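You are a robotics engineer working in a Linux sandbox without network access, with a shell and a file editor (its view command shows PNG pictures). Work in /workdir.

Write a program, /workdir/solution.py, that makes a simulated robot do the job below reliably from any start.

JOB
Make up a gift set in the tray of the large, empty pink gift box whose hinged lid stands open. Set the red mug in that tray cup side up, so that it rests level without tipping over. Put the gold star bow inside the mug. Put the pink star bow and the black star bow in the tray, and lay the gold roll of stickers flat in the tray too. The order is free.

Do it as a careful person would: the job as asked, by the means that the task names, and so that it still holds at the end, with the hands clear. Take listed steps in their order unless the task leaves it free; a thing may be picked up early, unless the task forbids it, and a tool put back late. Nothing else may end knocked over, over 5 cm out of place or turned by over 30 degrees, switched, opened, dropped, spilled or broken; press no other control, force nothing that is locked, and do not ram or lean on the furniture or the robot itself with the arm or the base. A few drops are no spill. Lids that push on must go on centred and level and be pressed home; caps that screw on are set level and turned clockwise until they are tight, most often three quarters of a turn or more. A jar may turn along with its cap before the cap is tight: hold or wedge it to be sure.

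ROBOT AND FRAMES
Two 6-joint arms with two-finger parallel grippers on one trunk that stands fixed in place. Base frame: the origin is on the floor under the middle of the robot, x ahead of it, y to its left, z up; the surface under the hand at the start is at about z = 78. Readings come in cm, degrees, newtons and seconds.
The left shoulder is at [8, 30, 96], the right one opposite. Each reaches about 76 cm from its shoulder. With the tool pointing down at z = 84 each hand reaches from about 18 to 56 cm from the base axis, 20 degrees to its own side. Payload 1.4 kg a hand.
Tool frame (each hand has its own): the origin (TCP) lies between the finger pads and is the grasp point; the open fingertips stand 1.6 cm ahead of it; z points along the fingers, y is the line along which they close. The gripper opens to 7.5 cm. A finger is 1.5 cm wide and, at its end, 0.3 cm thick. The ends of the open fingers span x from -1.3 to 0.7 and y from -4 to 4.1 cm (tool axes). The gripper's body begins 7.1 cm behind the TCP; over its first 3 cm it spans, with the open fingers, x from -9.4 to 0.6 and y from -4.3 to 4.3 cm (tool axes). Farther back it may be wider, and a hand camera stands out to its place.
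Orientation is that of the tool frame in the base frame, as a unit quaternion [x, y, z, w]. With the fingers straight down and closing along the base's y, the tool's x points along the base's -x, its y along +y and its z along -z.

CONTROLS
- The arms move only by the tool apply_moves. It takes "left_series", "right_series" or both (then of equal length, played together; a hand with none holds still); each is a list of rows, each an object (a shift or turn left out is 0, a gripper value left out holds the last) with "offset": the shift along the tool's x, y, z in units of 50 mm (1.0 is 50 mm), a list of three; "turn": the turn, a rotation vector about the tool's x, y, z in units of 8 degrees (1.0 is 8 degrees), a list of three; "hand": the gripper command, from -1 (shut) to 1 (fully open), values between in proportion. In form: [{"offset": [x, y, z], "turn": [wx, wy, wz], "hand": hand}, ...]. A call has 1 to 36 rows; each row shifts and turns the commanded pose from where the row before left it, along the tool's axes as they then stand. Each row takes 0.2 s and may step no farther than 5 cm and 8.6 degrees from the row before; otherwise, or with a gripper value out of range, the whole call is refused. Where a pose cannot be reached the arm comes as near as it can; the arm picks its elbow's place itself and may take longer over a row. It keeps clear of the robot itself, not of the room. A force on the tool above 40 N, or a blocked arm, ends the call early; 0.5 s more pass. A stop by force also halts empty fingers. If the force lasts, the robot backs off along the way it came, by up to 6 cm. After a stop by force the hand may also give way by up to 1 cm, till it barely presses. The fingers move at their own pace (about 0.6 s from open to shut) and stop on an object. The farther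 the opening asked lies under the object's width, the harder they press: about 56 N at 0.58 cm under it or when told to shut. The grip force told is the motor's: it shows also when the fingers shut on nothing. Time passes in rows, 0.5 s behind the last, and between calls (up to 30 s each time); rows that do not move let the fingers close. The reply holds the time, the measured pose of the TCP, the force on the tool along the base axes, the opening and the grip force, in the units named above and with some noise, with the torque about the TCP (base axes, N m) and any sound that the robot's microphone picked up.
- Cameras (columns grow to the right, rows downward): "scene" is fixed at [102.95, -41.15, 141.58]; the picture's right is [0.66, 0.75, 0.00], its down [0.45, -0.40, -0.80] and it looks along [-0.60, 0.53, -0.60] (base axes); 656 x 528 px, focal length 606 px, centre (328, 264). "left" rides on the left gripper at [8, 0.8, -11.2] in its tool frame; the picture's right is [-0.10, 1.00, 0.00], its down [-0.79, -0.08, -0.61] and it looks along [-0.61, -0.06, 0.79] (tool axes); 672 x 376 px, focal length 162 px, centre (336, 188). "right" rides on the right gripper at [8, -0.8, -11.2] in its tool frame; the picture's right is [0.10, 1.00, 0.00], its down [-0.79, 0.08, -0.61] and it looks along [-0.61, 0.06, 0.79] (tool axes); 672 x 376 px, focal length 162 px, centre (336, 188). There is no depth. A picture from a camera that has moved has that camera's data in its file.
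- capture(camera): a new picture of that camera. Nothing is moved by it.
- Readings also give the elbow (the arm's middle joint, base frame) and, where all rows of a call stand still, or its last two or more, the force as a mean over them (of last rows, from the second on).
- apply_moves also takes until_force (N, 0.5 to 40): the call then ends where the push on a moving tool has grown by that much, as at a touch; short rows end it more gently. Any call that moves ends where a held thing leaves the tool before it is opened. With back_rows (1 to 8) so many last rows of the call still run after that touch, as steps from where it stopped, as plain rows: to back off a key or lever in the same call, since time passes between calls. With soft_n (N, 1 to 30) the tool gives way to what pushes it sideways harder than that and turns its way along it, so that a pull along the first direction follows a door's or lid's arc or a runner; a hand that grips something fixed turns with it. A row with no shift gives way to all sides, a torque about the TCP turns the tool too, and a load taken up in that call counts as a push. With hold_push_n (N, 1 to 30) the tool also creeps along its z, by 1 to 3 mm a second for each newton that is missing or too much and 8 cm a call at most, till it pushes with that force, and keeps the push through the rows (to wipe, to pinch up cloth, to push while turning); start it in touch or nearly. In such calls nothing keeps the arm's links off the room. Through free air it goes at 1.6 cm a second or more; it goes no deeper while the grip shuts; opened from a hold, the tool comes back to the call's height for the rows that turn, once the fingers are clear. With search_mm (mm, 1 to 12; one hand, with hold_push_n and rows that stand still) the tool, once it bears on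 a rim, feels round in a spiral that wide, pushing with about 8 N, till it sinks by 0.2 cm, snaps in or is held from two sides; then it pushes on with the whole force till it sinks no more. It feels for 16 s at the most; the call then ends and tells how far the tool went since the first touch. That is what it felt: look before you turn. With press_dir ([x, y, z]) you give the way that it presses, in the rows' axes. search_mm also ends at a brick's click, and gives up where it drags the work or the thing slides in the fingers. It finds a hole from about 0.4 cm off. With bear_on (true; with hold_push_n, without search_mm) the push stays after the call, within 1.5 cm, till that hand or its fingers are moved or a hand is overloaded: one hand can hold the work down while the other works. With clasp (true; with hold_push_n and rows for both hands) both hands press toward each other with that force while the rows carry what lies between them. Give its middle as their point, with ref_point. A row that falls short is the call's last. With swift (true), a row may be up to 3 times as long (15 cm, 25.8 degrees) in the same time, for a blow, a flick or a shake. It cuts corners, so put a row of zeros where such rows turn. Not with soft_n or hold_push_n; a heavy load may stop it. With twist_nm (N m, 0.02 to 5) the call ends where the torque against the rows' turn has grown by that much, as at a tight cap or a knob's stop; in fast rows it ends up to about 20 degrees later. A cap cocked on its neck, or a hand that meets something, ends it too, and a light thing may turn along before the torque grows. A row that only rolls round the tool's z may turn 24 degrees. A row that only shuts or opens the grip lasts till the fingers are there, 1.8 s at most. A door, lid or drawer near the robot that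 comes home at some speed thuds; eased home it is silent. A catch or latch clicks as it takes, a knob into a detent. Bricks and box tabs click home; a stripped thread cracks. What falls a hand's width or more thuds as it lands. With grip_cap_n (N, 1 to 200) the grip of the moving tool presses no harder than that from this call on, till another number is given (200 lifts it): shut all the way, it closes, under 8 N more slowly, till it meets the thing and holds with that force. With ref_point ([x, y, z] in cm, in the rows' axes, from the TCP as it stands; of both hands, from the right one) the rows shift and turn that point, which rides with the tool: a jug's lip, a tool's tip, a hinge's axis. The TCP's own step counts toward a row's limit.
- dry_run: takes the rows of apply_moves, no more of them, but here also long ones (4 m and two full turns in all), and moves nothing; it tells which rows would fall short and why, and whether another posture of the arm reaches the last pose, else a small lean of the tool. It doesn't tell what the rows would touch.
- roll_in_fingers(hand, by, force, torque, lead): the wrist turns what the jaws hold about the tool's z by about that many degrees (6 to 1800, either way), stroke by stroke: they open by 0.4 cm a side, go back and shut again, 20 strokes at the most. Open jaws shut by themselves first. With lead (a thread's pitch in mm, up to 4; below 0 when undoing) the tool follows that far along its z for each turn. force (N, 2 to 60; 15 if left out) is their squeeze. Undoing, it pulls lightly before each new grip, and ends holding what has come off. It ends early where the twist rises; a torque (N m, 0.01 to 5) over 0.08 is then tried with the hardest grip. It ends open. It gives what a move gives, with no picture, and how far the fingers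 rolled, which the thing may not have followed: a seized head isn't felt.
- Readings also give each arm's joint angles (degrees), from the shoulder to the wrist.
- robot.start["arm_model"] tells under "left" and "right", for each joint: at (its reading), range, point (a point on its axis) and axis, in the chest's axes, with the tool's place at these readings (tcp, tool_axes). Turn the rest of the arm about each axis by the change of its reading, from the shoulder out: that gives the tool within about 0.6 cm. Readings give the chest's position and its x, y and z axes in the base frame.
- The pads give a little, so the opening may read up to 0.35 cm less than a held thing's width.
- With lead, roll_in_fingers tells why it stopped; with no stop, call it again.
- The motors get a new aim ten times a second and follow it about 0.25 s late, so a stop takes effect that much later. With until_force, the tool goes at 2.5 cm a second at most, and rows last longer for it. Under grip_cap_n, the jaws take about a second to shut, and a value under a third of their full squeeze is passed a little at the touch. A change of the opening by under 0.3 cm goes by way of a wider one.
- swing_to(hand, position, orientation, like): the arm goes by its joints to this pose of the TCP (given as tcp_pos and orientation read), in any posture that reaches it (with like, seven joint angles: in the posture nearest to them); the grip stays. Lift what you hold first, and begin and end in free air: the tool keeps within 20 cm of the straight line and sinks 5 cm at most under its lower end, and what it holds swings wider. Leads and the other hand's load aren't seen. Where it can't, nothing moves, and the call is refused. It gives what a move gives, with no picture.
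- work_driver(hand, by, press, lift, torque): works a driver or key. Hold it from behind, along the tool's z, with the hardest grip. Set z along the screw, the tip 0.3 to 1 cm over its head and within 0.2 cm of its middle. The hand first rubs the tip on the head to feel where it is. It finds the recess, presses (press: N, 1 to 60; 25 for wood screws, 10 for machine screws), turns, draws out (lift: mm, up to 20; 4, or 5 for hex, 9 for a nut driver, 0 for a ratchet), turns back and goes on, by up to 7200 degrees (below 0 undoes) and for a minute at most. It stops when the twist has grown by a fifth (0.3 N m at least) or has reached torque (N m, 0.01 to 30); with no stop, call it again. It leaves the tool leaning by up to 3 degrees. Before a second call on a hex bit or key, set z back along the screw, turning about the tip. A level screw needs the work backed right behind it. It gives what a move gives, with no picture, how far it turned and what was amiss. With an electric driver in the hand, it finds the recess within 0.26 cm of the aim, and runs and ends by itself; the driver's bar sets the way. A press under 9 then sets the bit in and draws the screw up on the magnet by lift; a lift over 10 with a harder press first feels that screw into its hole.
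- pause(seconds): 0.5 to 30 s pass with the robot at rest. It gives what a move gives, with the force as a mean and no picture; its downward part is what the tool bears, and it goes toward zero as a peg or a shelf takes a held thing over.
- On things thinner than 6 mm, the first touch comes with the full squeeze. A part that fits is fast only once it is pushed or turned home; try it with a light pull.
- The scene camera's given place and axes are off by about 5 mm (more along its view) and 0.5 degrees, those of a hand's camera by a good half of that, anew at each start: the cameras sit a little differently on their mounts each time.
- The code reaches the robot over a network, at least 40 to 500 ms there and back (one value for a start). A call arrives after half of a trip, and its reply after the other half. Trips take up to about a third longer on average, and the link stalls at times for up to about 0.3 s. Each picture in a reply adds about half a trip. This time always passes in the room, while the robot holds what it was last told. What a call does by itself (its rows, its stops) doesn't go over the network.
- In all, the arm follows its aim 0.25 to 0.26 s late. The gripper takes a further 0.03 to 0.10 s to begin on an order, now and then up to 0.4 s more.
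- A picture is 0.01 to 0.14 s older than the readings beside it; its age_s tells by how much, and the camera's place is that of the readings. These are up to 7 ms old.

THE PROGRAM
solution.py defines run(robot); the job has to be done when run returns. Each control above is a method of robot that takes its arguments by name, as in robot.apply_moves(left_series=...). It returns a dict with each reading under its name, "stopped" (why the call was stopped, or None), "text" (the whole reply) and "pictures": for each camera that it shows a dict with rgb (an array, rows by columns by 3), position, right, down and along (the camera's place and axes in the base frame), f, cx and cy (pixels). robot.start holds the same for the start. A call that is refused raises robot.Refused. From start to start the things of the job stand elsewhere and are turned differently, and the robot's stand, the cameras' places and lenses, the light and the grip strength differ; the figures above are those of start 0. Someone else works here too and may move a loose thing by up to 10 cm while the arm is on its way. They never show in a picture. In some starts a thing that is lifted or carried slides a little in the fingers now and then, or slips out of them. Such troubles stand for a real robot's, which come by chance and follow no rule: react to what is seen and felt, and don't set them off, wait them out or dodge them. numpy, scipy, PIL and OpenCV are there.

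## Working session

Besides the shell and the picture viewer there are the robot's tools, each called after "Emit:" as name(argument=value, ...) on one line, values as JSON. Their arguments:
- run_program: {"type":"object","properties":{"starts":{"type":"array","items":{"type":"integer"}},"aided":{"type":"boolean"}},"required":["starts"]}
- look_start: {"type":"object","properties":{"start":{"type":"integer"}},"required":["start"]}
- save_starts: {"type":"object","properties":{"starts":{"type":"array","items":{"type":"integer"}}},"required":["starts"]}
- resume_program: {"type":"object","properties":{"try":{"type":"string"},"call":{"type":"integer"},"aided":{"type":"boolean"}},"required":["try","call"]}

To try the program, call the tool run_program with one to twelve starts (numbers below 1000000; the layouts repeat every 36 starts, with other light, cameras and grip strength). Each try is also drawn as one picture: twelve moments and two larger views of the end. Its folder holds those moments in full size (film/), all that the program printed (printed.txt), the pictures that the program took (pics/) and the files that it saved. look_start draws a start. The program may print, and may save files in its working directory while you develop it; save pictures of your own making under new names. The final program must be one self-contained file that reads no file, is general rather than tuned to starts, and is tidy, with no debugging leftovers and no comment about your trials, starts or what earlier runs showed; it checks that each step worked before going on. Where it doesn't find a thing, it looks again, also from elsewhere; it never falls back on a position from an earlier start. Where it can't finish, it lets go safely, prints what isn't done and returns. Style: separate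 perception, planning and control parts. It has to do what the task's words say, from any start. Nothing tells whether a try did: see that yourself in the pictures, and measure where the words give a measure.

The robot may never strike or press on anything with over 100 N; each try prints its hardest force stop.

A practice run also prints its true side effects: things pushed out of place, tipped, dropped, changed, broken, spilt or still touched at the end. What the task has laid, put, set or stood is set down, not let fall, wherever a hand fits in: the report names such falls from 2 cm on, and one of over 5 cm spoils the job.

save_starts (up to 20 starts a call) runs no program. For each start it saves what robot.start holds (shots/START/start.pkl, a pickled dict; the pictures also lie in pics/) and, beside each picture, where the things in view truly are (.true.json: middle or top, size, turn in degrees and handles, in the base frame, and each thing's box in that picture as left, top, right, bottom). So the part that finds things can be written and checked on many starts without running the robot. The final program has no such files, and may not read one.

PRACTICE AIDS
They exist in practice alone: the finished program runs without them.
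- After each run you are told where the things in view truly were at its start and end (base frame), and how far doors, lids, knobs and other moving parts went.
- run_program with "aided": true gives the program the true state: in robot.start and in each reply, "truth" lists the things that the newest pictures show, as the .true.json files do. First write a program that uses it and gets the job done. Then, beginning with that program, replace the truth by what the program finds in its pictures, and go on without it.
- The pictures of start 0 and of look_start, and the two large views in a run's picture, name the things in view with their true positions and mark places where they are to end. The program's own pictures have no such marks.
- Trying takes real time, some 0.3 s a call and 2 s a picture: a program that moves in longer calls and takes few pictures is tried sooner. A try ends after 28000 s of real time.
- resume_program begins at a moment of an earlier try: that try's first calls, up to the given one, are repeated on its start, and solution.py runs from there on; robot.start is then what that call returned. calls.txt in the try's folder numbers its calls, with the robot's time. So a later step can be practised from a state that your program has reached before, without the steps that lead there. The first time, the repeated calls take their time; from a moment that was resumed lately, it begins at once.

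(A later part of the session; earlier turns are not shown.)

```bash
cd /workdir && cat src/p3_planning.py
```

```text
# ======================================================================================
# Planning
# ======================================================================================

@dataclass(frozen=True)
class Handling:
    """How the fingers take a thing."""
    tip_height: float   # of the fingertips over the thing's foot
    approach: float     # opening on the way down
    widths: tuple       # openings that tell that it is held
    release: float      # opening to let go
    force: float
    slant: float        # how far off level it may be set down


HANDLING = {
    MUG: Handling(7.0, 3.2, (0.15, 1.8), 2.4, 200.0, 0.0),
    ROLL: Handling(0.9, FULL_OPENING, (5.7, 6.8), FULL_OPENING, 30.0, 15.0),
    **{bow: Handling(0.4, FULL_OPENING, (4.2, 5.5), 6.0, 25.0, 30.0) for bow in BOWS},
}
FINGERTIPS = np.array([[-0.9, 0.0, 1.6], [0.6, 0.0, 1.6]])
TILTS = np.array([-15.0, 0, 10, 20, 25, 30, 35, 40, 45, 50, 55, 60, 65, 70, 75])
YAWS = np.array([-90.0, -60, -40, -20, 0, 20, 40, 60, 90])
TRAVEL_Z = 91.5
STOP_COST = 1.5
ROOMY = 8.0
# Heights over the tray's floor at which a small thing may be let go where the hand cannot get lower, and their costs.
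DROPS, DROP_COSTS = (0.0, 1.0, 1.65, 3.0), (0.0, 0.9, 2.2, 16.0)


@dataclass
class Grip:
    """A thing in the fingers."""
    name: str
    side: str
    pose: Pose   # of the thing, in the tool frame
    rim: int     # which side of the mug is pinched

    def spheres(self):
        kind = KINDS[self.name]
        rings = [at_height((kind.radius - 0.9) * RIM[::9], z) for z in np.arange(0.9, kind.height, 3.8)]
        return np.column_stack([self.pose.outward(np.vstack(rings)), np.full(8 * len(rings), 0.9)])


@dataclass
class Move:
    """One hand takes one thing to a place in the tray, on the table or over the mug."""
    name: str
    side: str
    axes: np.ndarray   # of the tool as it takes the thing
    rim: int
    goal: str
    wish: Pose         # of the thing as it is set down
    cost: float


# ---- Room and reach ------------------------------------------------------------------

def room(world, points, ignore=()):
    """The distance from points to the nearest thing, wall or part of the robot's stand, up to ROOMY."""
    posts = POSTS + [(pose.p, KINDS[name].radius, pose.p[2] + KINDS[name].height)
                     for name, pose in world.things.items() if name not in ignore]
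    if MUG in world.things and "handle" not in ignore:
        bearings = world.handle_bearings()
        bearings = bearings[np.unique(np.linspace(0, len(bearings) - 1, 8).astype(int))]
        on_handle = world.things[MUG].outward(handle_points(bearings)[:, :4].reshape(-1, 3))
        posts += [(point, 0.6, point[2] + 0.6) for point in on_handle]
    flat = points.reshape(-1, 3)
    x, y, z = np.ascontiguousarray(flat.T, np.float32)
    distance = np.full(len(flat), ROOMY)

    def near(low, high):
        low, high = np.float32(low - ROOMY), np.float32(high + ROOMY)
        return np.flatnonzero((z < high[2]) & (x > low[0]) & (x < high[0]) & (y > low[1]) & (y < high[1]))

    for frame, half in world.slabs():
        extent = np.abs(frame.R) @ half
        index = near(frame.p - extent, frame.p + extent)
        distance[index] = np.minimum(distance[index], slab_distance(flat[index], frame, half))
    for foot, radius, top in posts:
        index = near(foot - radius, at_height(foot + radius, top))
        distance[index] = np.minimum(distance[index], post_distance(flat[index], foot, radius, top))
    return distance.reshape(points.shape[:-1])


def clearance(world, poses, spheres, ignore=()):
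    """The least gap round spheres that ride on the tool. The table counts for those behind the fingers."""
    centres = poses.outward(spheres[:, :3])
    gap = room(world, centres, ignore)
    gap = np.where(spheres[:, 2] < -5.0, np.minimum(gap, centres[..., 2] - TABLE_Z - 0.3), gap)
    return (gap - spheres[:, 3]).min(-1)


def gap_cost(gap):
    return np.where(gap < 0.1, np.inf, 3.0 * ramp(gap, 2.2, 0.4) ** 2 + 20.0 * ramp(gap, 0.5, 0.1))


def reach_cost(calibration, poses):
    joints, spare = inverse_kinematics(calibration.side, calibration.read(poses))
    margin = np.minimum(joints - JOINT_LOW, JOINT_HIGH - joints).min(-1)
    cost = 1.5 * ramp(spare, 3.2, 0.6) ** 2 + 5.0 * ramp(spare, 0.8, LEAST_SPARE) + ramp(margin, 10.0, 0.0) ** 2
    return np.where((spare < LEAST_SPARE) | (margin < 0.0), np.inf, cost)


# ---- Poses at a thing ----------------------------------------------------------------

def rim_sides(name):
    return np.array([1, -1] if name == MUG else [0])


def rim_depths():
    """For each of TILTS, how deep the fingers can straddle the mug's wall before the inner one meets the rim."""
    z = np.linspace(FINGER[0, 0], -4.0, 57)
    edges = np.vstack([np.column_stack([np.interp(-z, -FINGER[:, 0], FINGER[:, k]), 0 * z, z]) for k in (1, 2)])
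    ahead, _, height = np.moveaxis(tool_axes(0.0, TILTS) @ (edges - GRIP_POINT).T, 1, 0)
    return np.where(np.abs(ahead) > 2.6, height - height.min(1, keepdims=True), np.inf).min(1)


RIM_DEPTHS = rim_depths()


def tip_height(name, axes):
    """Of the fingertips over the foot of a thing that they hold."""
    if name != MUG:
        return HANDLING[name].tip_height
    tilt = np.degrees(np.arctan2(-axes[..., 2, 0], -axes[..., 2, 2]))
    return np.maximum(HANDLING[MUG].tip_height, KINDS[MUG].height - np.interp(tilt, TILTS, RIM_DEPTHS))


def grasp_pose(name, foot, axes, rim):
    """The tool with these axes about a thing that stands on `foot`; the mug is pinched at its rim."""
    beside = (KINDS[MUG].radius - MUG_WALL / 2) * np.asarray(rim)[..., None] * axes[..., 1]
    height = foot[..., 2] + tip_height(name, axes) - (axes[..., 2, :] @ FINGERTIPS.T).min(-1)
    return Pose(at_height(foot + beside - axes @ GRIP_POINT, height), axes)


def first_grip(name, side, tool, pose, rim):
    """The grip on a thing that stands at `pose`, once the pads have squared it between them."""
    held = Pose(tool.p, tool_axes(*tool_angles(tool.R)[:2])).inverse() @ pose
    held.p[1] = -rim * (KINDS[MUG].radius - MUG_WALL / 2)
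    return Grip(name, side, held, rim)


def setting_pose(world, grip, foot, axes):
    """The tool with about these axes where the held thing's foot is at `foot`, or as low as the ground allows."""
    kind = KINDS[grip.name]
    if grip.name == MUG:
        axes = levelled(axes, grip)
    lowest = (np.vstack([grip.pose.outward(kind.radius * RIM), FINGERTIPS]) @ axes[2]).min()
    height = max(foot[2] - axes[2] @ grip.pose.p, world.on_ground(foot)[2] - lowest)
    return Pose(at_height(foot - axes @ grip.pose.outward(UP * min(kind.height / 2, 1.5)), height), axes)


def levelled(axes, grip):
    """The nearest axes of the tool at which the held thing is upright."""
    up = axes @ grip.pose.R[:, 2]
    return from_vector(unit(np.cross(up, UP)) * np.degrees(np.arccos(np.clip(up[2], -1, 1)))) @ axes


def hover(name, pose):
    """Straight over a grasp, with the fingertips just clear of the thing's top."""
    return pose.shifted(UP * (KINDS[name].height - tip_height(name, pose.R) + 1.3))


def above(world, side, name, poses, feet):
    """Where the tool comes down from: high enough to look, and to lift a thing over the tray's wall.

    Near the end of the arm's reach, that is a little closer to the shoulder for small things.
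    """
    rise = np.where(world.in_tray(feet) & (feet[..., 2] < TABLE_Z + 2), BOX_HEIGHT + 1.8, 3.0)
    tops = Pose(at_height(poses.p, np.maximum(poses.p[..., 2] + rise, TRAVEL_Z)), poses.R)
    if name == MUG:
        return tops
    pull = np.clip(3.0 - inverse_kinematics(side, tops)[1], 0.0, 0.3 * (tops.p[..., 2] - poses.p[..., 2]))
    return tops.shifted(-pull[..., None] * heading(bearing(tops.p - SWING_AXIS[side])))


def rate_poses(world, calibration, name, feet, opening, ignore):
    """The cost of having the tool at a thing on each of `feet`, indexed [foot, yaw, tilt, rim side].

    The tool's yaw is counted from the arm's own bearing to the thing.
    """
    side, rims = calibration.side, rim_sides(name)
    cost = np.full((len(feet), len(YAWS), len(TILTS), len(rims)), np.inf)
    farthest = 52.0 + 26.0 * np.sin(np.radians(TILTS)) * np.cos(np.radians(YAWS[:, None])) + 3.0 * (name == MUG)
    index = np.nonzero((apart(feet, SWING_AXIS[side])[:, None, None, None] < farthest[..., None]) & (cost > 0))
    feet, yaw, tilt = feet[index[0]], YAWS[index[1]], TILTS[index[2]]
    poses = grasp_pose(name, feet, tool_axes(bearing(feet - SWING_AXIS[side]) + yaw, tilt), rims[index[3]])
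    total = ((tilt - 20) / 40) ** 2 + 0.6 * (yaw / 60) ** 2
    if name == MUG:
        total += np.where(world.in_tray(feet), 4.0, 1.5) * (np.maximum(2.2 - RIM_DEPTHS[index[2]], 0.0) / 1.1) ** 3
    total += np.maximum(reach_cost(calibration, poses), reach_cost(calibration, above(world, side, name, poses, feet)))
    alive = np.isfinite(total)
    total[alive] += gap_cost(clearance(world, poses[alive], gripper_spheres(opening), ignore))
    alive = np.isfinite(total) & ~world.in_tray(feet) & (feet[:, 2] < TABLE_Z + 2)
    if name != MUG and alive.any():
        swept = grid((-1.0, 0.5), np.linspace(-1, 1, 17) * (FULL_OPENING / 2 + 0.4), (1.4,))
        swept = swept[np.abs(swept[:, 1]) > KINDS[name].radius]
        total[alive] += 2.0 * world.clutter_at(poses[alive].outward(swept)).mean(-1)
    cost[index] = total
    return cost


def grasp_cost(world, calibration, name, pose):
    gap = clearance(world, pose, gripper_spheres(HANDLING[name].approach), (name,))
    return reach_cost(calibration, pose) + gap_cost(gap)


def option_axes(side, foot, yaw, tilt):
    """The tool's axes for indices of `rate_poses`."""
    return tool_axes(bearing(foot - SWING_AXIS[side]) + YAWS[yaw], TILTS[tilt])


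def slanted(name, held):
    """The costs of holding a thing at each tilt, if it need not stay quite level."""
    slant = np.abs(TILTS - TILTS[:, None]) / (HANDLING[name].slant + 1.0)
    return (held[:, :, None] + np.where(slant > 1, np.inf, slant ** 2)[..., None]).min(1)


def only(shape, *index):
    """Costs that allow just one choice."""
    costs = np.full(shape, np.inf)
    costs[index] = 0.0
    return costs


class Places:
    """The ways in which one hand can take a thing from each of several spots, or set it down there.

    Costs of its standing are indexed [spot, turn] and costs of its being held [turn, tilt, rim side];
    the turn of a held thing counts from the tool's yaw. Only the mug, with its handle, has more than one turn.
    """

    def __init__(self, world, calibration, name, spots, goal=None):
        self.name, self.side, self.spots = name, calibration.side, spots
        self.turns = np.arange(len(RIM) if name == MUG else 1)
        self.yaws = self.turn_of(bearing(spots - SWING_AXIS[self.side])[:, None] + YAWS)
        self.standing = np.zeros((len(spots), len(self.turns)))
        self.holding = np.zeros((len(self.turns), 1, len(rim_sides(name))))
        if goal is None:
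            self.cost = rate_poses(world, calibration, name, spots, HANDLING[name].approach, (name,))
            axes = tool_axes(bearing(spots[0] - SWING_AXIS[self.side]) + YAWS[:, None], TILTS)
            for missed in world.missed_axes(name):
                self.cost += 5.0 * ramp((axes * missed).sum((-2, -1)), 2.5, 3.0)[..., None]
            return
        ignore = (name, MUG, "handle") if MUG in (name, goal) else (name,)
        self.cost = rate_poses(world, calibration, name, spots, HANDLING[name].release, ignore)
        if goal != MUG:
            gap = room(world, spots + UP, ignore) - KINDS[name].radius
            drop = np.interp(spots[:, 2] - world.on_ground(spots)[:, 2], DROPS, DROP_COSTS)
            self.standing += (gap_cost(gap - 0.2) + drop)[:, None]
        if name == MUG:
            handles = bearing(RIM)[:, None] + world.handle_bearings()
            gaps = room(world, spots[:, None, None] + handle_points(bearing(RIM))[:, [2, 3, 5]], ignore).min(-1)
            self.standing += gap_cost(gaps[:, self.turn_of(handles)].min(-1) - 1.0)
            from_pinch = np.abs(wrap(handles[..., None] - 90.0 * rim_sides(name))).min(1)
            self.holding += np.where(from_pinch < 50.0, np.inf, 0.0)[:, None] if goal == TABLE else 0.0

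    def turn_of(self, degrees):
        return np.rint(np.asarray(degrees) * len(RIM) / 360.0).astype(int) % len(self.turns)

    def to_hand(self, standing):
        """The least costs of being held, given those of standing here."""
        turns = (self.turns + self.yaws[..., None]) % len(self.turns)
        ways = np.take_along_axis((standing + self.standing)[:, None], turns, 2)
        return (ways[..., None, None] + self.cost[:, :, None]).min((0, 1))

    def from_hand(self, held):
        """The least costs of standing here, given those of being held."""
        ways = held[(self.turns - self.yaws[..., None]) % len(self.turns)]
        return (ways + self.cost[:, :, None]).min((1, 3, 4)) + self.standing

    def hand_spheres(self, spot):
        """The room that the hand takes at these spots, in its best pose there."""
        yaw, tilt, rim = np.unravel_index(self.cost[spot].reshape(len(spot), -1).argmin(1), self.cost.shape[1:])
        feet, spheres = self.spots[spot], gripper_spheres(HANDLING[self.name].release)
        poses = grasp_pose(self.name, feet, option_axes(self.side, feet, yaw, tilt), rim_sides(self.name)[rim])
        return np.dstack([poses.outward(spheres[:, :3]), np.tile(spheres[:, 3], (len(spot), 1))])


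# ---- Choosing moves ------------------------------------------------------------------

def goal_spots(world, name, goal):
    """Places for a thing's foot: over the mug's mouth, on the tray's floor or on bare table."""
    radius = KINDS[name].radius
    if goal == MUG:
        return world.things[MUG].outward(UP * KINDS[MUG].height)[None]
    if goal == TRAY:
        limits = BOX_HALF - BOX_WALL - radius - 0.9
        spots = grid(*(np.linspace(-limit, limit, int(limit / 0.7) + 1) for limit in limits))
        spots = world.box.outward(at_height(spots, TRAY_FLOOR))
        far = np.min([apart(spots, axis) for axis in SWING_AXIS.values()], 0) > 57.0
        return np.vstack([spots] + [spots[far] + drop * UP for drop in DROPS[1:] if name != MUG])
    spots = at_height(grid(np.arange(24.0, 66.0, 3.0), np.arange(-51.0, 52.0, 3.0)), TABLE_Z)
    size = 2 * int((radius + 2.0) / CELL) + 1
    near = cv2.dilate(world.clutter, cv2.getStructuringElement(cv2.MORPH_ELLIPSE, (size, size)))
    free = (world.clutter_at(spots, near) < 0.3) & world.surely_table(spots) & ~world.in_tray(spots)
    return spots[free & (room(world, spots + UP, (name,)) > radius + 2.0)]


class Routes:
    """The best ways of bringing a thing to each spot where it may end.

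    A way is one move, or more with stops on the table, where the hand or the grip changes.
    """

    def __init__(self, world, calibrations, name, stop_cost):
        self.name, self.thing = name, world.things[name]
        self.goal = MUG if name == GOLD_BOW else TRAY
        spots, stops = goal_spots(world, name, self.goal), goal_spots(world, name, TABLE)
        self.picks = [Places(world, calibration, name, self.thing.p[None]) for calibration in calibrations]
        self.ends = [Places(world, calibration, name, spots, self.goal) for calibration in calibrations]
        start = only(self.picks[0].standing.shape, 0, self.picks[0].turn_of(bearing(self.thing.R[:, 0])))
        held = [slanted(name, pick.to_hand(start)) for pick in self.picks]
        totals = [self._arrive(self.ends, held).min(-1)]
        if len(stops) and totals[0].min() > 0.5 + stop_cost:
            self.halts = [Places(world, calibration, name, stops, TABLE) for calibration in calibrations]
            self.first_stop = self._arrive(self.halts, held).min(0)
            for _ in range(2):
                standing = self._arrive(self.halts, held).min(0) + stop_cost
                held = [slanted(name, halt.to_hand(standing) + halt.holding) for halt in self.halts]
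                totals.append(self._arrive(self.ends, held).min(-1))
        totals = np.vstack(totals)
        order = np.argsort(totals.min(0))[:300]
        self.index = order[np.isfinite(totals.min(0)[order])]
        self.spots, self.costs = spots[self.index], totals.min(0)[self.index]
        self.stops, self.hands = np.divmod(totals.argmin(0)[self.index], len(calibrations))

    @staticmethod
    def _arrive(places, held):
        return np.array([place.from_hand(costs) for place, costs in zip(places, held)])

    def hand_spheres(self):
        return np.array([end.hand_spheres(self.index) for end in self.ends])[self.hands, np.arange(len(self.index))]

    def first_move(self, choice):
        """The move that begins the way to one of the spots."""
        name, goal, places = self.name, self.goal, self.ends
        ahead = only(places[0].standing.shape, self.index[choice])
        for _ in range(self.stops[choice]):
            held = [slanted(name, place.to_hand(ahead)) + halt.holding for place, halt in zip(places, self.halts)]
            goal, places, ahead = TABLE, self.halts, self._arrive(self.halts, held).min(0)
        if goal == TABLE:
            ahead = only(ahead.shape, *np.unravel_index((self.first_stop + ahead).argmin(), ahead.shape))
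        spot, facing = np.unravel_index(ahead.argmin(), ahead.shape)
        now = self.picks[0].turn_of(bearing(self.thing.R[:, 0]))
        costs = np.array([pick.cost[0] + slanted(name, place.to_hand(ahead))[(now - pick.yaws[0]) % len(pick.turns)]
                          for pick, place in zip(self.picks, places)])
        hand, yaw, tilt, rim = np.unravel_index(costs.argmin(), costs.shape)
        side = self.picks[hand].side
        return Move(name, side, option_axes(side, self.thing.p, yaw, tilt), rim_sides(name)[rim], goal,
                    Pose(places[hand].spots[spot], turn(2, bearing(RIM[facing]))), self.costs[choice])


def share_tray(routes):
    """Gives each thing, in the order of their coming, a spot of its own; returns the move for the first."""
    chosen, totals = np.zeros((1, 0), int), np.zeros(1)
    for count, route in enumerate(routes):
        hands = route.hand_spheres()
        cost = totals[:, None] + route.costs + 0.05 * route.costs ** 2
        for k, other in enumerate(routes[:count]):
            kind, taken = KINDS[other.name], np.unique(chosen[:, k])
            crowding = np.zeros((len(other.spots), len(route.spots)))
            for index, foot in zip(taken, other.spots[taken]):
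                between = apart(foot, route.spots) - KINDS[route.name].radius - kind.radius - 0.5
                beside = post_distance(hands[..., :3], foot, kind.radius, TABLE_Z + TRAY_FLOOR + kind.height)
                crowding[index] = gap_cost(np.minimum(between, (beside - hands[..., 3]).min(1) - 0.3))
            cost += np.minimum(crowding, 60.0)[chosen[:, k]]
        best = np.argsort(cost, axis=None)[:20000]
        earlier, spot = np.unravel_index(best, cost.shape)
        chosen, totals = np.column_stack([chosen[earlier], spot]), cost.ravel()[best]
    return routes[0].first_move(chosen[0, 0])


def hemmed_in(world, calibrations, name):
    """Whether a thing would be much easier to take with the others gone."""
    foot, opening = world.things[name].p[None], HANDLING[name].approach
    now, alone = (min(rate_poses(world, calibration, name, foot, opening, ignore).min() for calibration in calibrations)
                  for ignore in ((name,), (*KINDS, "handle") if name != MUG else tuple(KINDS)))
    return now > alone + 2.0


def plan_move(world, calibrations):
    """The next move, with the things taken in their order as far as they can be moved well; or None."""
    names, routes = [name for name in world.undone() if name in world.things], []
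    for name in sorted(names, key=lambda name: hemmed_in(world, calibrations, name)):
        if name == GOLD_BOW and (routes or MUG not in world.things):
            continue
        route = Routes(world, calibrations, name, STOP_COST * 3 ** world.stops_made[name])
        if len(route.spots) and name == GOLD_BOW:
            return route.first_move(0)
        if len(route.spots):
            routes.append(route)
    return share_tray(routes) if routes else None


def plan_landing(world, calibration, grip, tool, goal, wish):
    """The foot's place and the tool's pose for setting down what is held, near the pose `wish`; or None."""
    name, spots = grip.name, goal_spots(world, grip.name, goal)
    if goal != MUG and wish is not None:
        spots = np.vstack([wish.p, spots])
    if not len(spots):
        return None
    places = Places(world, calibration, name, spots, goal)
    level = levelled(tool.R, grip)
    yaw, tilt, _ = tool_angles(level)
    facing = bearing(level @ grip.pose.R[:, 0]) - yaw + bearing(spots - SWING_AXIS[places.side])[:, None] + YAWS
    cost = np.take_along_axis(places.standing, places.turn_of(facing), 1)
    if wish is None:
        cost += 0.1 * apart(spots, tool.p)[:, None]
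    else:
        cost += 2.0 * length(spots - wish.p)[:, None]
        if name == MUG and goal == TABLE:
            cost += (wrap(facing - bearing(wish.R[:, 0])) / 15.0) ** 2
    tilts = slanted(name, only((1, len(TILTS), 1), 0, np.abs(TILTS - tilt).argmin()))[0, :, 0]
    cost = cost[..., None] + tilts + places.cost[..., list(rim_sides(name)).index(grip.rim)]
    spot, yaw, tilt = np.unravel_index(cost.argmin(), cost.shape)
    if not np.isfinite(cost[spot, yaw, tilt]):
        return None
    return spots[spot], setting_pose(world, grip, spots[spot], option_axes(places.side, spots[spot], yaw, tilt))


# ---- Ways through the air ------------------------------------------------------------

def plan_travel(world, calibration, start, goal, spheres):
    """A way from one raised pose to another that swings round the shoulder and rises as it must; or None."""
    axis = SWING_AXIS[calibration.side]
    ends = []
    for pose in (start, goal):
        swing, (yaw, tilt, bank) = bearing(pose.p - axis), tool_angles(pose.R)
        ends.append([swing, apart(pose.p, axis), pose.p[2], wrap(yaw - swing), tilt, bank])
    progress = np.linspace(0.0, 1.0, 61)
    best, best_cost = None, np.inf
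    for height, ease, pull in grid((0.0, 94.0, 97.0, 100.0), (0.1, 0.35), (0.0, 6.0, -6.0)):
        middle = np.minimum(ramp(progress, 0.0, ease), ramp(progress, 1.0, 1.0 - ease))
        along = ramp(progress, 0.1, 0.9) if height and ease < 0.2 else progress
        swing, radius, z, yaw, tilt, bank = (ends[0] + along[:, None] * np.subtract(ends[1], ends[0])).T
        z = z + middle * np.maximum(height - z, 0.0)
        radius = radius - pull * np.sin(np.pi * along)
        path = Pose(at_height(axis + radius[:, None] * heading(swing), z), tool_axes(swing + yaw, tilt, bank))
        inner = path[4:-4]
        cost = np.minimum(reach_cost(calibration, inner), 20.0).mean()
        gap = clearance(world, path, spheres, (world.held,))
        if gap.min() < min(0.5, gap[0] - 0.1, gap[-1] - 0.1):
            continue
        cost += 10.0 * (ramp(gap, 3.5, 0.0) ** 2).mean() + 0.02 * length(np.diff(path.p, axis=0)).sum()
        if cost < best_cost:
            best, best_cost = path, cost
    return best


def plan_journey(world, calibration, start, goal, spheres):
    """One free way to a raised pose, or two by way of a pose high in front of the shoulder; or none."""
    path = plan_travel(world, calibration, start, goal, spheres)
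    if path is not None:
        return [path]
    via = raised_pose(calibration.side, 0.0, 36.0, 0.0, tool_angles(start.R)[1]).shifted(4.0 * UP)
    paths = [plan_travel(world, calibration, *ends, spheres) for ends in ((start, via), (via, goal))]
    return [] if any(path is None for path in paths) else paths


def outward(side, swing):
    """A swing counted away from the robot's middle, as a bearing."""
    return swing if side == "left" else -swing


def raised_pose(side, swing, radius, yaw, tilt):
    """The hand well over all things, at a bearing and a distance from its shoulder."""
    return Pose(at_height(SWING_AXIS[side] + radius * heading(swing), 97.0), tool_axes(swing + yaw, tilt))


def plan_viewpoint(world, calibration, point, most_slant):
    """The cost and the pose of having the hand's camera look down on a point."""
    swing = bearing(point - SWING_AXIS[calibration.side])
    ahead, z, yaw, tilt = grid(np.arange(-24.0, 1.0, 2.0), np.arange(92.0, 117.0, 4.0), YAWS, TILTS).T
    axes = tool_axes(swing + yaw, tilt)
    places = point + ahead[:, None] * heading(swing) - axes @ calibration.mount.p
    poses = Pose(at_height(places, z), axes)
    eyes = poses @ calibration.mount
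    sight = point - eyes.p
    local = unit(np.einsum("nij,ni->nj", eyes.R, sight))
    slant = np.degrees(np.arctan2(length(sight[:, :2]), -sight[:, 2]))
    cost = (slant / 12) ** 2 + ((sight[:, 2] + 22.0) / 10) ** 2
    cost[(local[:, 1] > -0.2) | (local[:, 2] < 0.74) | (slant > most_slant)] = np.inf
    cost += reach_cost(calibration, poses) + 0.5 * (yaw / 60) ** 2
    alive = np.isfinite(cost)
    if alive.any():
        cost[alive] += gap_cost(clearance(world, poses[alive], gripper_spheres(FULL_OPENING)) - 2.0)
    return cost.min(), poses[cost.argmin()]
```

```bash
cd /workdir && cat src/p2a_perception.py
```

```text
# ======================================================================================
# Perception
# ======================================================================================

WORK_AREA = (np.arange(10.0, 95.0), np.arange(-80.0, 75.0))
FAR = 500.0
CUBE = grid((-1, 1), (-1, 1), (-1, 1))
BALL = np.vstack([CUBE / np.sqrt(3), np.eye(3), -np.eye(3)]) * 1.1


def blur(image, sigma):
    return cv2.GaussianBlur(image, (0, 0), sigma)


def corner_strength(image):
    """The slope in the direction where there is least of it: high in crumpled ribbon, low along edges."""
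    across, down = cv2.Sobel(image, -1, 1, 0) / 8, cv2.Sobel(image, -1, 0, 1) / 8
    a, b, c = (blur(product, 2.0) for product in (across * across, across * down, down * down))
    return np.sqrt(np.maximum((a + c) / 2 - np.hypot((a - c) / 2, b), 0.0))


def camera_pose(picture):
    axes = np.column_stack([picture["right"], picture["down"], picture["along"]])
    return Pose(np.array(picture["position"], float), Rotation.from_matrix(axes).as_matrix())


class View:
    """A picture, balanced on the table's colour, and the camera that took it."""

    def __init__(self, picture):
        self.eye = camera_pose(picture)
        self.focal = float(picture["f"])
        self.middle = np.array([picture["cx"], picture["cy"]], float) - 0.5
        rgb = blur(np.asarray(picture["rgb"], np.float32), 0.6) + 4.0
        self.size = np.array(rgb.shape[1::-1])
        self.blocked = np.zeros(rgb.shape[:2], np.float32)     # by the robot's hands and arms
        self.screen = np.full(rgb.shape[:2], FAR, np.float32)  # level distance to the first known body
        self.height_doubt = 0.8                                # how far off the camera's height may be
        self.reach = 48.0                                      # within which a hand's camera places things well

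        red, green, blue = np.moveaxis(np.float32(rgb / self._table_colour(rgb)), -1, 0)
        self.light = green
        self.redness, self.yellowness = np.log(red / green), np.log(green / blue)
        self.ruffled = ramp(corner_strength(np.log(green)), 0.02, 0.05)
        lit = ramp(red, 0.12, 0.2)
        scarlet = ramp(self.redness - 0.5 * np.abs(self.yellowness), 0.22, 0.4) * lit
        golden = ramp(self.yellowness, 0.12, 0.28) * ramp(self.redness - self.yellowness, 0.1, -0.03) * lit
        rose = ramp(self.redness, 0.04, 0.11) * ramp(self.redness - self.yellowness, 0.0, 0.04) * (1 - scarlet) * lit
        dim = ramp(blur(red, 2.0), 0.45, 0.3)
        self.ground = ramp(red, 0.3, 0.42) * ramp(self.yellowness, 0.4, 0.25)
        # How much each pixel looks like a part of each thing.
        self.member = {
            MUG: scarlet * ramp(self.yellowness, -0.02, 0.05),
            ROLL: golden,
            GOLD_BOW: blur(golden, 0.8) * self.ruffled,
            PINK_BOW: blur(rose, 0.8) * (1 - dim) * self.ruffled,
            BLACK_BOW: ramp(np.maximum(red, green), 0.6, 0.4) * ramp(blur(red, 2.5), 0.6, 0.45)
            * (1 - blur(np.maximum(golden, scarlet), 1.5)) * self.ruffled,
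        }
        vivid = cv2.dilate(np.maximum(ramp(self.redness, 0.4, 0.6), ramp(self.yellowness, 0.25, 0.5)), np.ones((3, 3)))
        self.rosy = np.clip(self.redness, -0.05, 0.3) * ramp(red, 0.3, 0.45) * (1 - vivid)
        # Maps that are linear in the colour, so that a step in them lies on the true edge.
        shade = blur(red, 3.0) + 0.1
        burnt = ramp(rgb[..., 0], 244.0, 256.0)   # in a bright picture the box loses its colour
        pink = np.clip(red - green - 0.5 * np.maximum(green - blue - 0.15, 0), -0.05, 0.35)
        self.tone = {
            MUG: (red - 1.4 * green) / shade,
            ROLL: (green - 1.3 * blue) / shade,
            BOX: (np.maximum(pink, 0.22 * burnt - 0.05)
                  * (1 - cv2.dilate(ramp(self.redness, 0.45, 0.65) * lit, np.ones((5, 5))))),
        }

    def _table_colour(self, rgb):
        pixels, seen = self.project(at_height(grid(*WORK_AREA), TABLE_Z))
        colours = rgb[tuple(np.rint(pixels[seen]).astype(int).T[::-1])] if seen.sum() > 50 else rgb.reshape(-1, 3)
        cast = np.log(colours[:, 0] / colours[:, 1])
        plain = colours.max(1) < 1.3 * colours.min(1)
        plain &= colours[:, 1] > 0.55 * np.percentile(colours[:, 1], 90)
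        if plain.sum() < 20:
            return np.median(colours, 0)
        return np.median(colours[plain & (cast <= np.percentile(cast[plain], 50))], 0)

    def project(self, points):
        """Pixels of points, and whether they lie in the picture."""
        local = self.eye.inward(points)
        pixels = self.middle + self.focal * local[..., :2] / np.maximum(local[..., 2:], 0.5)
        return pixels, (local[..., 2] > 1.0) & self.holds(pixels)

    def holds(self, pixels):
        return ((pixels >= 1) & (pixels <= self.size - 2)).all(-1)

    def rays(self, pixels):
        return at_height((pixels - self.middle) / self.focal, 1.0) @ self.eye.R.T

    @staticmethod
    def sample(image, pixels):
        flat = np.asarray(pixels, np.float32).reshape(-1, 2)
        padded = np.resize(flat, (len(flat) // 1024 + 1, 1024, 2))
        values = cv2.remap(image, padded, None, cv2.INTER_LINEAR, borderMode=cv2.BORDER_REPLICATE)
        return values.ravel()[:len(flat)].reshape(np.shape(pixels)[:-1])

    def clear(self, pixels):
        return self.holds(pixels) & (self.sample(self.blocked, pixels) < 0.2)

    def paint(self, mask, corners, grow=0):
        """Marks the picture of a convex body in a mask."""
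        if self.eye.inward(corners)[:, 2].min() > 0.7:
            hull = cv2.convexHull(np.rint(self.project(corners)[0]).astype(np.int32))
            cv2.fillConvexPoly(mask, hull, 1.0)
            if grow:
                cv2.polylines(mask, [hull], True, 1.0, 2 * grow)

    def block_gripper(self, tool, opening, grow):
        for sign in (1, -1):
            corners = finger_corners(opening, sign)
            for k in range(len(corners) - 1):
                self.paint(self.blocked, tool.outward(corners[k:k + 2].reshape(-1, 3)), grow)
        self.paint(self.blocked, tool.outward(grid(*GRIPPER_BODY.T)), grow)
        self.paint(self.blocked, tool.outward(grid((-7.3, -1.5), (-2.9, 2.9), (-15, -9))), grow)

    def screen_slabs(self, slabs):
        rays = self.rays(grid(*(np.arange(0.5, size, 2) for size in self.size[::-1]))[:, ::-1])
        depth = np.minimum(np.min([slab_depth(self.eye.p, rays, frame, half) for frame, half in slabs], 0), FAR)
        distance = np.where(self.eye.p[2] + depth * rays[:, 2] > TABLE_Z, depth * length(rays[:, :2]), FAR)
        distance = cv2.resize(np.float32(distance).reshape(self.size[::-1] // 2), tuple(self.size),
                              interpolation=cv2.INTER_NEAREST)
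        self.screen = np.minimum(self.screen, cv2.erode(distance, np.ones((5, 5))))

    def screen_body(self, corners):
        mask = np.zeros_like(self.screen)
        self.paint(mask, corners, 2)
        self.screen = np.minimum(self.screen, np.where(mask > 0, np.float32(apart(corners, self.eye.p).min()), FAR))

    def toward(self, point):
        """This view, with all that stands in front of the point blocked."""
        view = copy(self)
        view.blocked = np.maximum(self.blocked, self.screen < apart(point, self.eye.p))
        return view

    def block_arm(self, side, tool, opening):
        self.block_gripper(tool, opening, 6)
        shoulder, elbow, pitch, wrist = arm_points(side, inverse_kinematics(side, tool)[0])
        hand = gripper_spheres(opening)
        spheres = np.vstack([chain(shoulder, elbow, 5.0, 3), chain(elbow, pitch, 5.0, 3), chain(pitch, wrist, 7.0, 3),
                             np.column_stack([tool.outward(hand[:, :3]), hand[:, 3] + 0.1 * length(hand[:, :3])])])
        for sphere in spheres:
            self.paint(self.blocked, sphere[:3] + sphere[3] * BALL)


# ---- Fitting outlines ----------------------------------------------------------------

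@dataclass
class Fit:
    """A rigid motion that lays a model on its picture."""
    pivot: np.ndarray
    motion: np.ndarray          # rotation vector about the pivot, then shift
    share: float = 0.0          # of the outline that met an edge
    count: int = 0
    spread: np.ndarray = None   # standard deviation of each part of the motion

    def transform(self):
        rotation = from_vector(self.motion[:3])
        return Pose(self.pivot + self.motion[3:] - rotation @ self.pivot, rotation)

    def apply(self, points):
        return moved(points, self.pivot, self.motion)

    def place(self, pose):
        return self.transform() @ pose


def moved(points, pivot, motion):
    return Pose(pivot + motion[..., 3:], from_vector(motion[..., :3])).outward(points - pivot)


def search_outline(view, tone, points, normals, pivot, sigma, step):
    """The motion, of about the size `sigma`, that puts the outline on steps in `tone`."""
    random = np.random.default_rng(0)
    kept = np.zeros((1, 6))
    keep = np.unique(np.linspace(0, len(points) - 1, 120).astype(int))
    points, normals = points[keep], normals[keep]
    for scatter, reach in ((1.0, 7.0), (0.4, 5.0), (0.2, 3.0), (0.08, 2.0)):
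        soft = blur(tone, reach / 3)
        motions = kept[random.integers(len(kept), size=1200)] + scatter * sigma * random.normal(size=(1200, 6))
        motions = np.vstack([kept, motions])
        pixels, seen = view.project(moved(points, pivot, motions))
        rise = view.sample(soft, pixels - reach * normals) - view.sample(soft, pixels + reach * normals)
        score = (np.clip(rise / step, -0.5, 1.0) * (seen & view.clear(pixels))).mean(1)
        score -= 0.004 * ((motions / sigma) ** 2).sum(1)
        kept = motions[np.argsort(-score)[:12]]
    return kept[0]


def find_edges(view, tone, pixels, normals, reach, step):
    """For each outline pixel, how far along its normal the tone falls, and whether it does."""
    offsets = np.arange(-reach - 2, reach + 2.1, 0.5)
    line = pixels[:, None] + offsets[:, None] * normals[:, None]
    profile = view.sample(tone, line)
    fall = -gaussian_filter1d(profile, 1.6, axis=1, order=1, mode="nearest")
    best = 4 + np.argmax((fall * (1 - 0.4 * (offsets / reach) ** 2))[:, 4:-4], 1)
    rows = np.arange(len(pixels))
    before, peak, after = (fall[rows, best + k] for k in (-1, 0, 1))
    shift = np.clip(0.5 * (before - after) / np.minimum(before - 2 * peak + after, -1e-9), -1, 1)
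    height = profile[rows, best - 4] - profile[rows, best + 4]
    free = view.clear(line[rows, best - 3]) & view.clear(line[rows, best + 3])
    return offsets[best] + 0.5 * shift, free & (height > 0.4 * step)


def fit_outline(view, tone, outline, pivot, sigma, step, search=True):
    """Lays a model's outline on the edges in `tone`, which is higher inside by about `step`.

    `outline(motion)` gives points of the unmoved model that bound the moved model's picture,
    and the outward normals there in the picture. `sigma` tells how large the motion may be.
    """
    sigma = np.asarray(sigma, float)
    fit = Fit(np.asarray(pivot, float), np.zeros(6), spread=sigma)
    for reach in ((0, 5, 3, 2.5) if search else (5, 3, 2.5)):
        points, normals = outline(fit.motion)
        pixels, seen = view.project(fit.apply(points))
        seen &= view.clear(pixels)
        if seen.sum() < 10:
            return Fit(fit.pivot, np.zeros(6), spread=sigma)
        points, normals, pixels = points[seen], normals[seen], pixels[seen]
        if reach == 0:
            fit.motion = search_outline(view, tone, points, normals, fit.pivot, sigma, step)
            continue
        offsets, found = find_edges(view, tone, pixels, normals, reach, step)
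        goal = (pixels * normals).sum(1) + offsets
        noise = max(1.0, np.sqrt(found.sum() / 40))
        for tolerance in (reach, reach / 2, 1.0, 0.8):
            probes = fit.motion + np.vstack([np.zeros(6), 0.01 * np.eye(6)])
            across = (view.project(moved(points, fit.pivot, probes))[0] * normals).sum(-1)
            slope, miss = (across[1:] - across[0]).T / 0.01, goal - across[0]
            weight = found / (1 + (miss / tolerance) ** 2) ** 2 / (0.5 * noise) ** 2
            normal = slope.T @ (weight[:, None] * slope) + np.diag(sigma ** -2.0)
            fit.motion = fit.motion + np.linalg.solve(normal, slope.T @ (weight * miss) - fit.motion / sigma ** 2)
        met = found & (np.abs(miss) < 1.3)
        fit.share, fit.count = met.mean(), int(met.sum())
        fit.spread = np.sqrt(np.diag(np.linalg.inv(normal)))
    return fit


def edge_normals(view, points, tangents):
    """Pixels of points on edges, and unit normals to those edges in the picture."""
    pixels = view.project(points)[0]
    along = view.project(points + 0.05 * tangents)[0] - pixels
    return pixels, along[:, ::-1] * [1, -1] / np.maximum(length(along), 1e-9)[:, None]


# ---- The box -------------------------------------------------------------------------

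def slab_edges():
    points, tangents = [], []
    for frame, half in BOX_SLABS:
        for axis in range(3):
            if half[axis] > 1:
                ticks = [(-h, h) for h in half]
                ticks[axis] = np.arange(-half[axis] + 0.5, half[axis], 0.8)
                edge = frame.outward(grid(*ticks))
                points.append(edge)
                tangents.append(np.broadcast_to(frame.R[:, axis], edge.shape))
    return np.vstack(points), np.vstack(tangents)


BOX_EDGES, BOX_TANGENTS = slab_edges()


def box_depth(box, origin, rays):
    """How many ray lengths away each ray meets the box's walls or lid (infinite if it does not)."""
    return np.min([slab_depth(origin, rays, box @ frame, half) for frame, half in BOX_SLABS], 0)


def fit_box(view, box, pivot, sigma):
    """Lays the pink walls and lid on the picture."""
    edges = BOX_EDGES.copy()
    within = (np.abs(edges[:, :2]) < BOX_HALF - BOX_WALL / 2).all(1)
    edges[within, 2] = np.maximum(edges[within, 2], TRAY_LINING)
    edges = box.outward(edges)

    def outline(motion):
        there = Pose(moved(box.p, pivot, motion), from_vector(motion[:3]) @ box.R)
        pixels, normals = edge_normals(view, there.outward(BOX_EDGES), BOX_TANGENTS @ there.R.T)
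        probes = pixels + np.array([-2.5, -0.05, 0.05, 2.5])[:, None, None] * normals
        covered = np.isfinite(box_depth(there, view.eye.p, view.rays(probes))).T
        forward, backward = (covered == [1, 1, 0, 0]).all(1), (covered == [0, 0, 1, 1]).all(1)
        keep = forward | backward
        return edges[keep], np.where(forward[:, None], normals, -normals)[keep]

    return fit_outline(view, view.tone[BOX], outline, pivot, sigma, 0.08)


def settle_box(view, box):
    """The box's pose after fitting it on the table, and the fit."""
    fit = fit_box(view, box, box.p, (0.4, 0.4, 2.0, 1.5, 1.5, 0.5))
    middle = fit.apply(box.p)
    middle = view.eye.p + (middle - view.eye.p) * (view.eye.p[2] - TABLE_Z) / (view.eye.p[2] - middle[2])
    return Pose(middle, turn(2, bearing(box.R[:, 0]) + fit.motion[2])), fit


def find_box(view):
    """Looks all over the table for the open tray's four walls."""
    xs, ys = (np.arange(axis[0], axis[-1] + 20, 0.5) for axis in WORK_AREA)
    spots = grid(xs, ys).reshape(len(xs), len(ys), 2)
    evidence = np.zeros(spots.shape[:2], np.float32)
    for wall_z, beyond_z in ((BOX_HEIGHT - 1.5, BOX_HEIGHT + 1.5), (1.5, -1.5)):
        wall, seen = view.project(at_height(spots, TABLE_Z + wall_z))
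        beyond = view.project(at_height(spots, TABLE_Z + beyond_z))[0]
        rise = view.sample(view.rosy, wall) - view.sample(view.rosy, beyond)
        evidence += np.clip(rise / 0.08, -1, 1) * (seen & view.clear(wall) & view.clear(beyond))
    peaks = []
    for yaw in np.arange(0.0, 180.0, 3.0):
        stencil = np.zeros((95, 95), np.float32)
        corners = at_height(BOX_HALF * np.array([[1, 1], [1, -1], [-1, -1], [-1, 1]]), 0) @ turn(2, yaw).T
        cv2.polylines(stencil, [np.rint(47 + 2 * corners[:, 1::-1]).astype(np.int32)], True, 1.0)
        score = cv2.filter2D(evidence, -1, stencil / stencil.sum(), borderType=cv2.BORDER_CONSTANT)
        peaks.append((score.max(), yaw, spots.reshape(-1, 2)[score.argmax()]))
    best, best_merit = None, 0.0
    for _, yaw, spot in sorted(peaks, key=lambda peak: -peak[0])[:2]:
        for flip in (0.0, 180.0):
            box, fit = settle_box(view, Pose(at_height(spot, TABLE_Z), turn(2, yaw + flip)))
            merit = fit.share + 0.1 * box.R[:, 0] @ heading(bearing(box.p))   # the lid is likelier on the far side
            if fit.share > 0.45 and fit.count > 60 and merit > best_merit:
                best, best_merit = box, merit
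    return best
```

```bash
cd /workdir && grep -n "PICK\|PRINT" runs/028_start186/log.txt runs/028_start142/log.txt; cat lg.sh; cat sm.sh
```

```text
runs/028_start186/log.txt:8:PICK gold star bow left [33. 25.  0.] rim 0 -> red mug [58.32 20.15 87.5 ] cost 0.5
runs/028_start186/log.txt:54:PICK gold roll of stickers right [77. 35.  0.] rim 0 -> tray [ 63.75 -13.28  78.3 ] cost 2.5
runs/028_start186/log.txt:94:PICK pink star bow right [40. 30.  0.] rim 0 -> tray [ 64.14 -22.57  78.3 ] cost 0.7
runs/028_start186/log.txt:131:PICK black star bow right [112.  45.   0.] rim 0 -> tray [ 73.   -22.94  78.3 ] cost 3.4
runs/028_start186/log.txt:158:PRINT Setback: the fingers did not get the black star bow
runs/028_start186/log.txt:164:PICK black star bow right [110.  40.   0.] rim 0 -> tray [ 73.   -22.94  78.3 ] cost 2.9
runs/028_start186/log.txt:182:PRINT Setback: the fingers did not get the black star bow
runs/028_start186/log.txt:188:PICK black star bow right [71. 25.  0.] rim 0 -> tray [ 73.   -22.94  78.3 ] cost 3.8
runs/028_start186/log.txt:193:PRINT Setback: the black star bow needs another grasp
runs/028_start186/log.txt:198:PICK black star bow left [24. -0.  0.] rim 0 -> table [27. 18. 78.] cost 5.7
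runs/028_start186/log.txt:234:PICK black star bow right [66. 40.  0.] rim 0 -> tray [ 73.   -22.94  78.3 ] cost 2.2
runs/028_start186/log.txt:251:PRINT Setback: the right arm was stopped: stopped in row 1 (right hand): the held thing left the tool; the commanded pose is now the measured one
runs/028_start186/log.txt:257:PICK black star bow right [65. 40.  0.] rim 0 -> tray [ 73.   -22.94  78.3 ] cost 2.2
runs/028_start186/log.txt:295:PICK red mug left [29. 55.  0.] rim -1 -> tray [61.85 -3.86 78.3 ] cost 2.5
runs/028_start186/log.txt:342:PRINT The gift set is made up.
runs/028_start142/log.txt:16:PICK gold star bow left [-8. 40.  0.] rim 0 -> red mug [65.21  6.06 87.5 ] cost 1.5
runs/028_start142/log.txt:24:PRINT Setback: the gold star bow is not where it was
runs/028_start142/log.txt:29:PICK gold star bow left [-4. 40.  0.] rim 0 -> red mug [65.21  6.06 87.5 ] cost 0.9
runs/028_start142/log.txt:71:PICK gold roll of stickers right [-17.  35.   0.] rim 0 -> tray [ 63.18 -20.03  78.3 ] cost 1.1
runs/028_start142/log.txt:107:PICK pink star bow right [60. 40. -0.] rim 0 -> tray [ 64.25 -10.79  79.3 ] cost 2.3
runs/028_start142/log.txt:149:PICK black star bow right [84. 30.  0.] rim 0 -> tray [ 62.2  -29.28  78.3 ] cost 0.6
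runs/028_start142/log.txt:167:PRINT Setback: the fingers did not get the black star bow
runs/028_start142/log.txt:173:PICK black star bow right [66. 40.  0.] rim 0 -> tray [ 62.2  -29.28  78.3 ] cost 0.7
runs/028_start142/log.txt:210:PICK red mug right [11. 65.  0.] rim -1 -> tray [ 72.77 -25.35  78.3 ] cost 6.0
runs/028_start142/log.txt:258:PRINT The gift set is made up.
# usage: lg.sh run start from to [width]
awk -v a=$3 -v b=$4 '{ if (match($0,/\[[0-9]+\]/)) { n=substr($0,RSTART+1,RLENGTH-2)+0 } if (n>=a && n<=b) print }' runs/$1_start$2/log.txt | sed -E 's/ +/ /g; s/\[ /[/g; s/\. /  /g; s/\.\]/]/g; s/ +/ /g' | cut -c1-${5:-170}
# summary of a run: sm.sh 012_start3
awk '{ if (match($0,/\[[0-9]+\]/)) { n=substr($0,RSTART+1,RLENGTH-2)+0 } if ($0 ~ /^(PICK|PRINT|SEARCH|INSPECT|GOLD|cpu|Trace)/ || $0 ~ /ANCHOR/) print n, $0 }' runs/$1/log.txt | sed -E 's/ +/ /g; s/\[ /[/g; s/\. /  /g; s/\.\]/]/g; s/ +/ /g' | cut -c1-130
```

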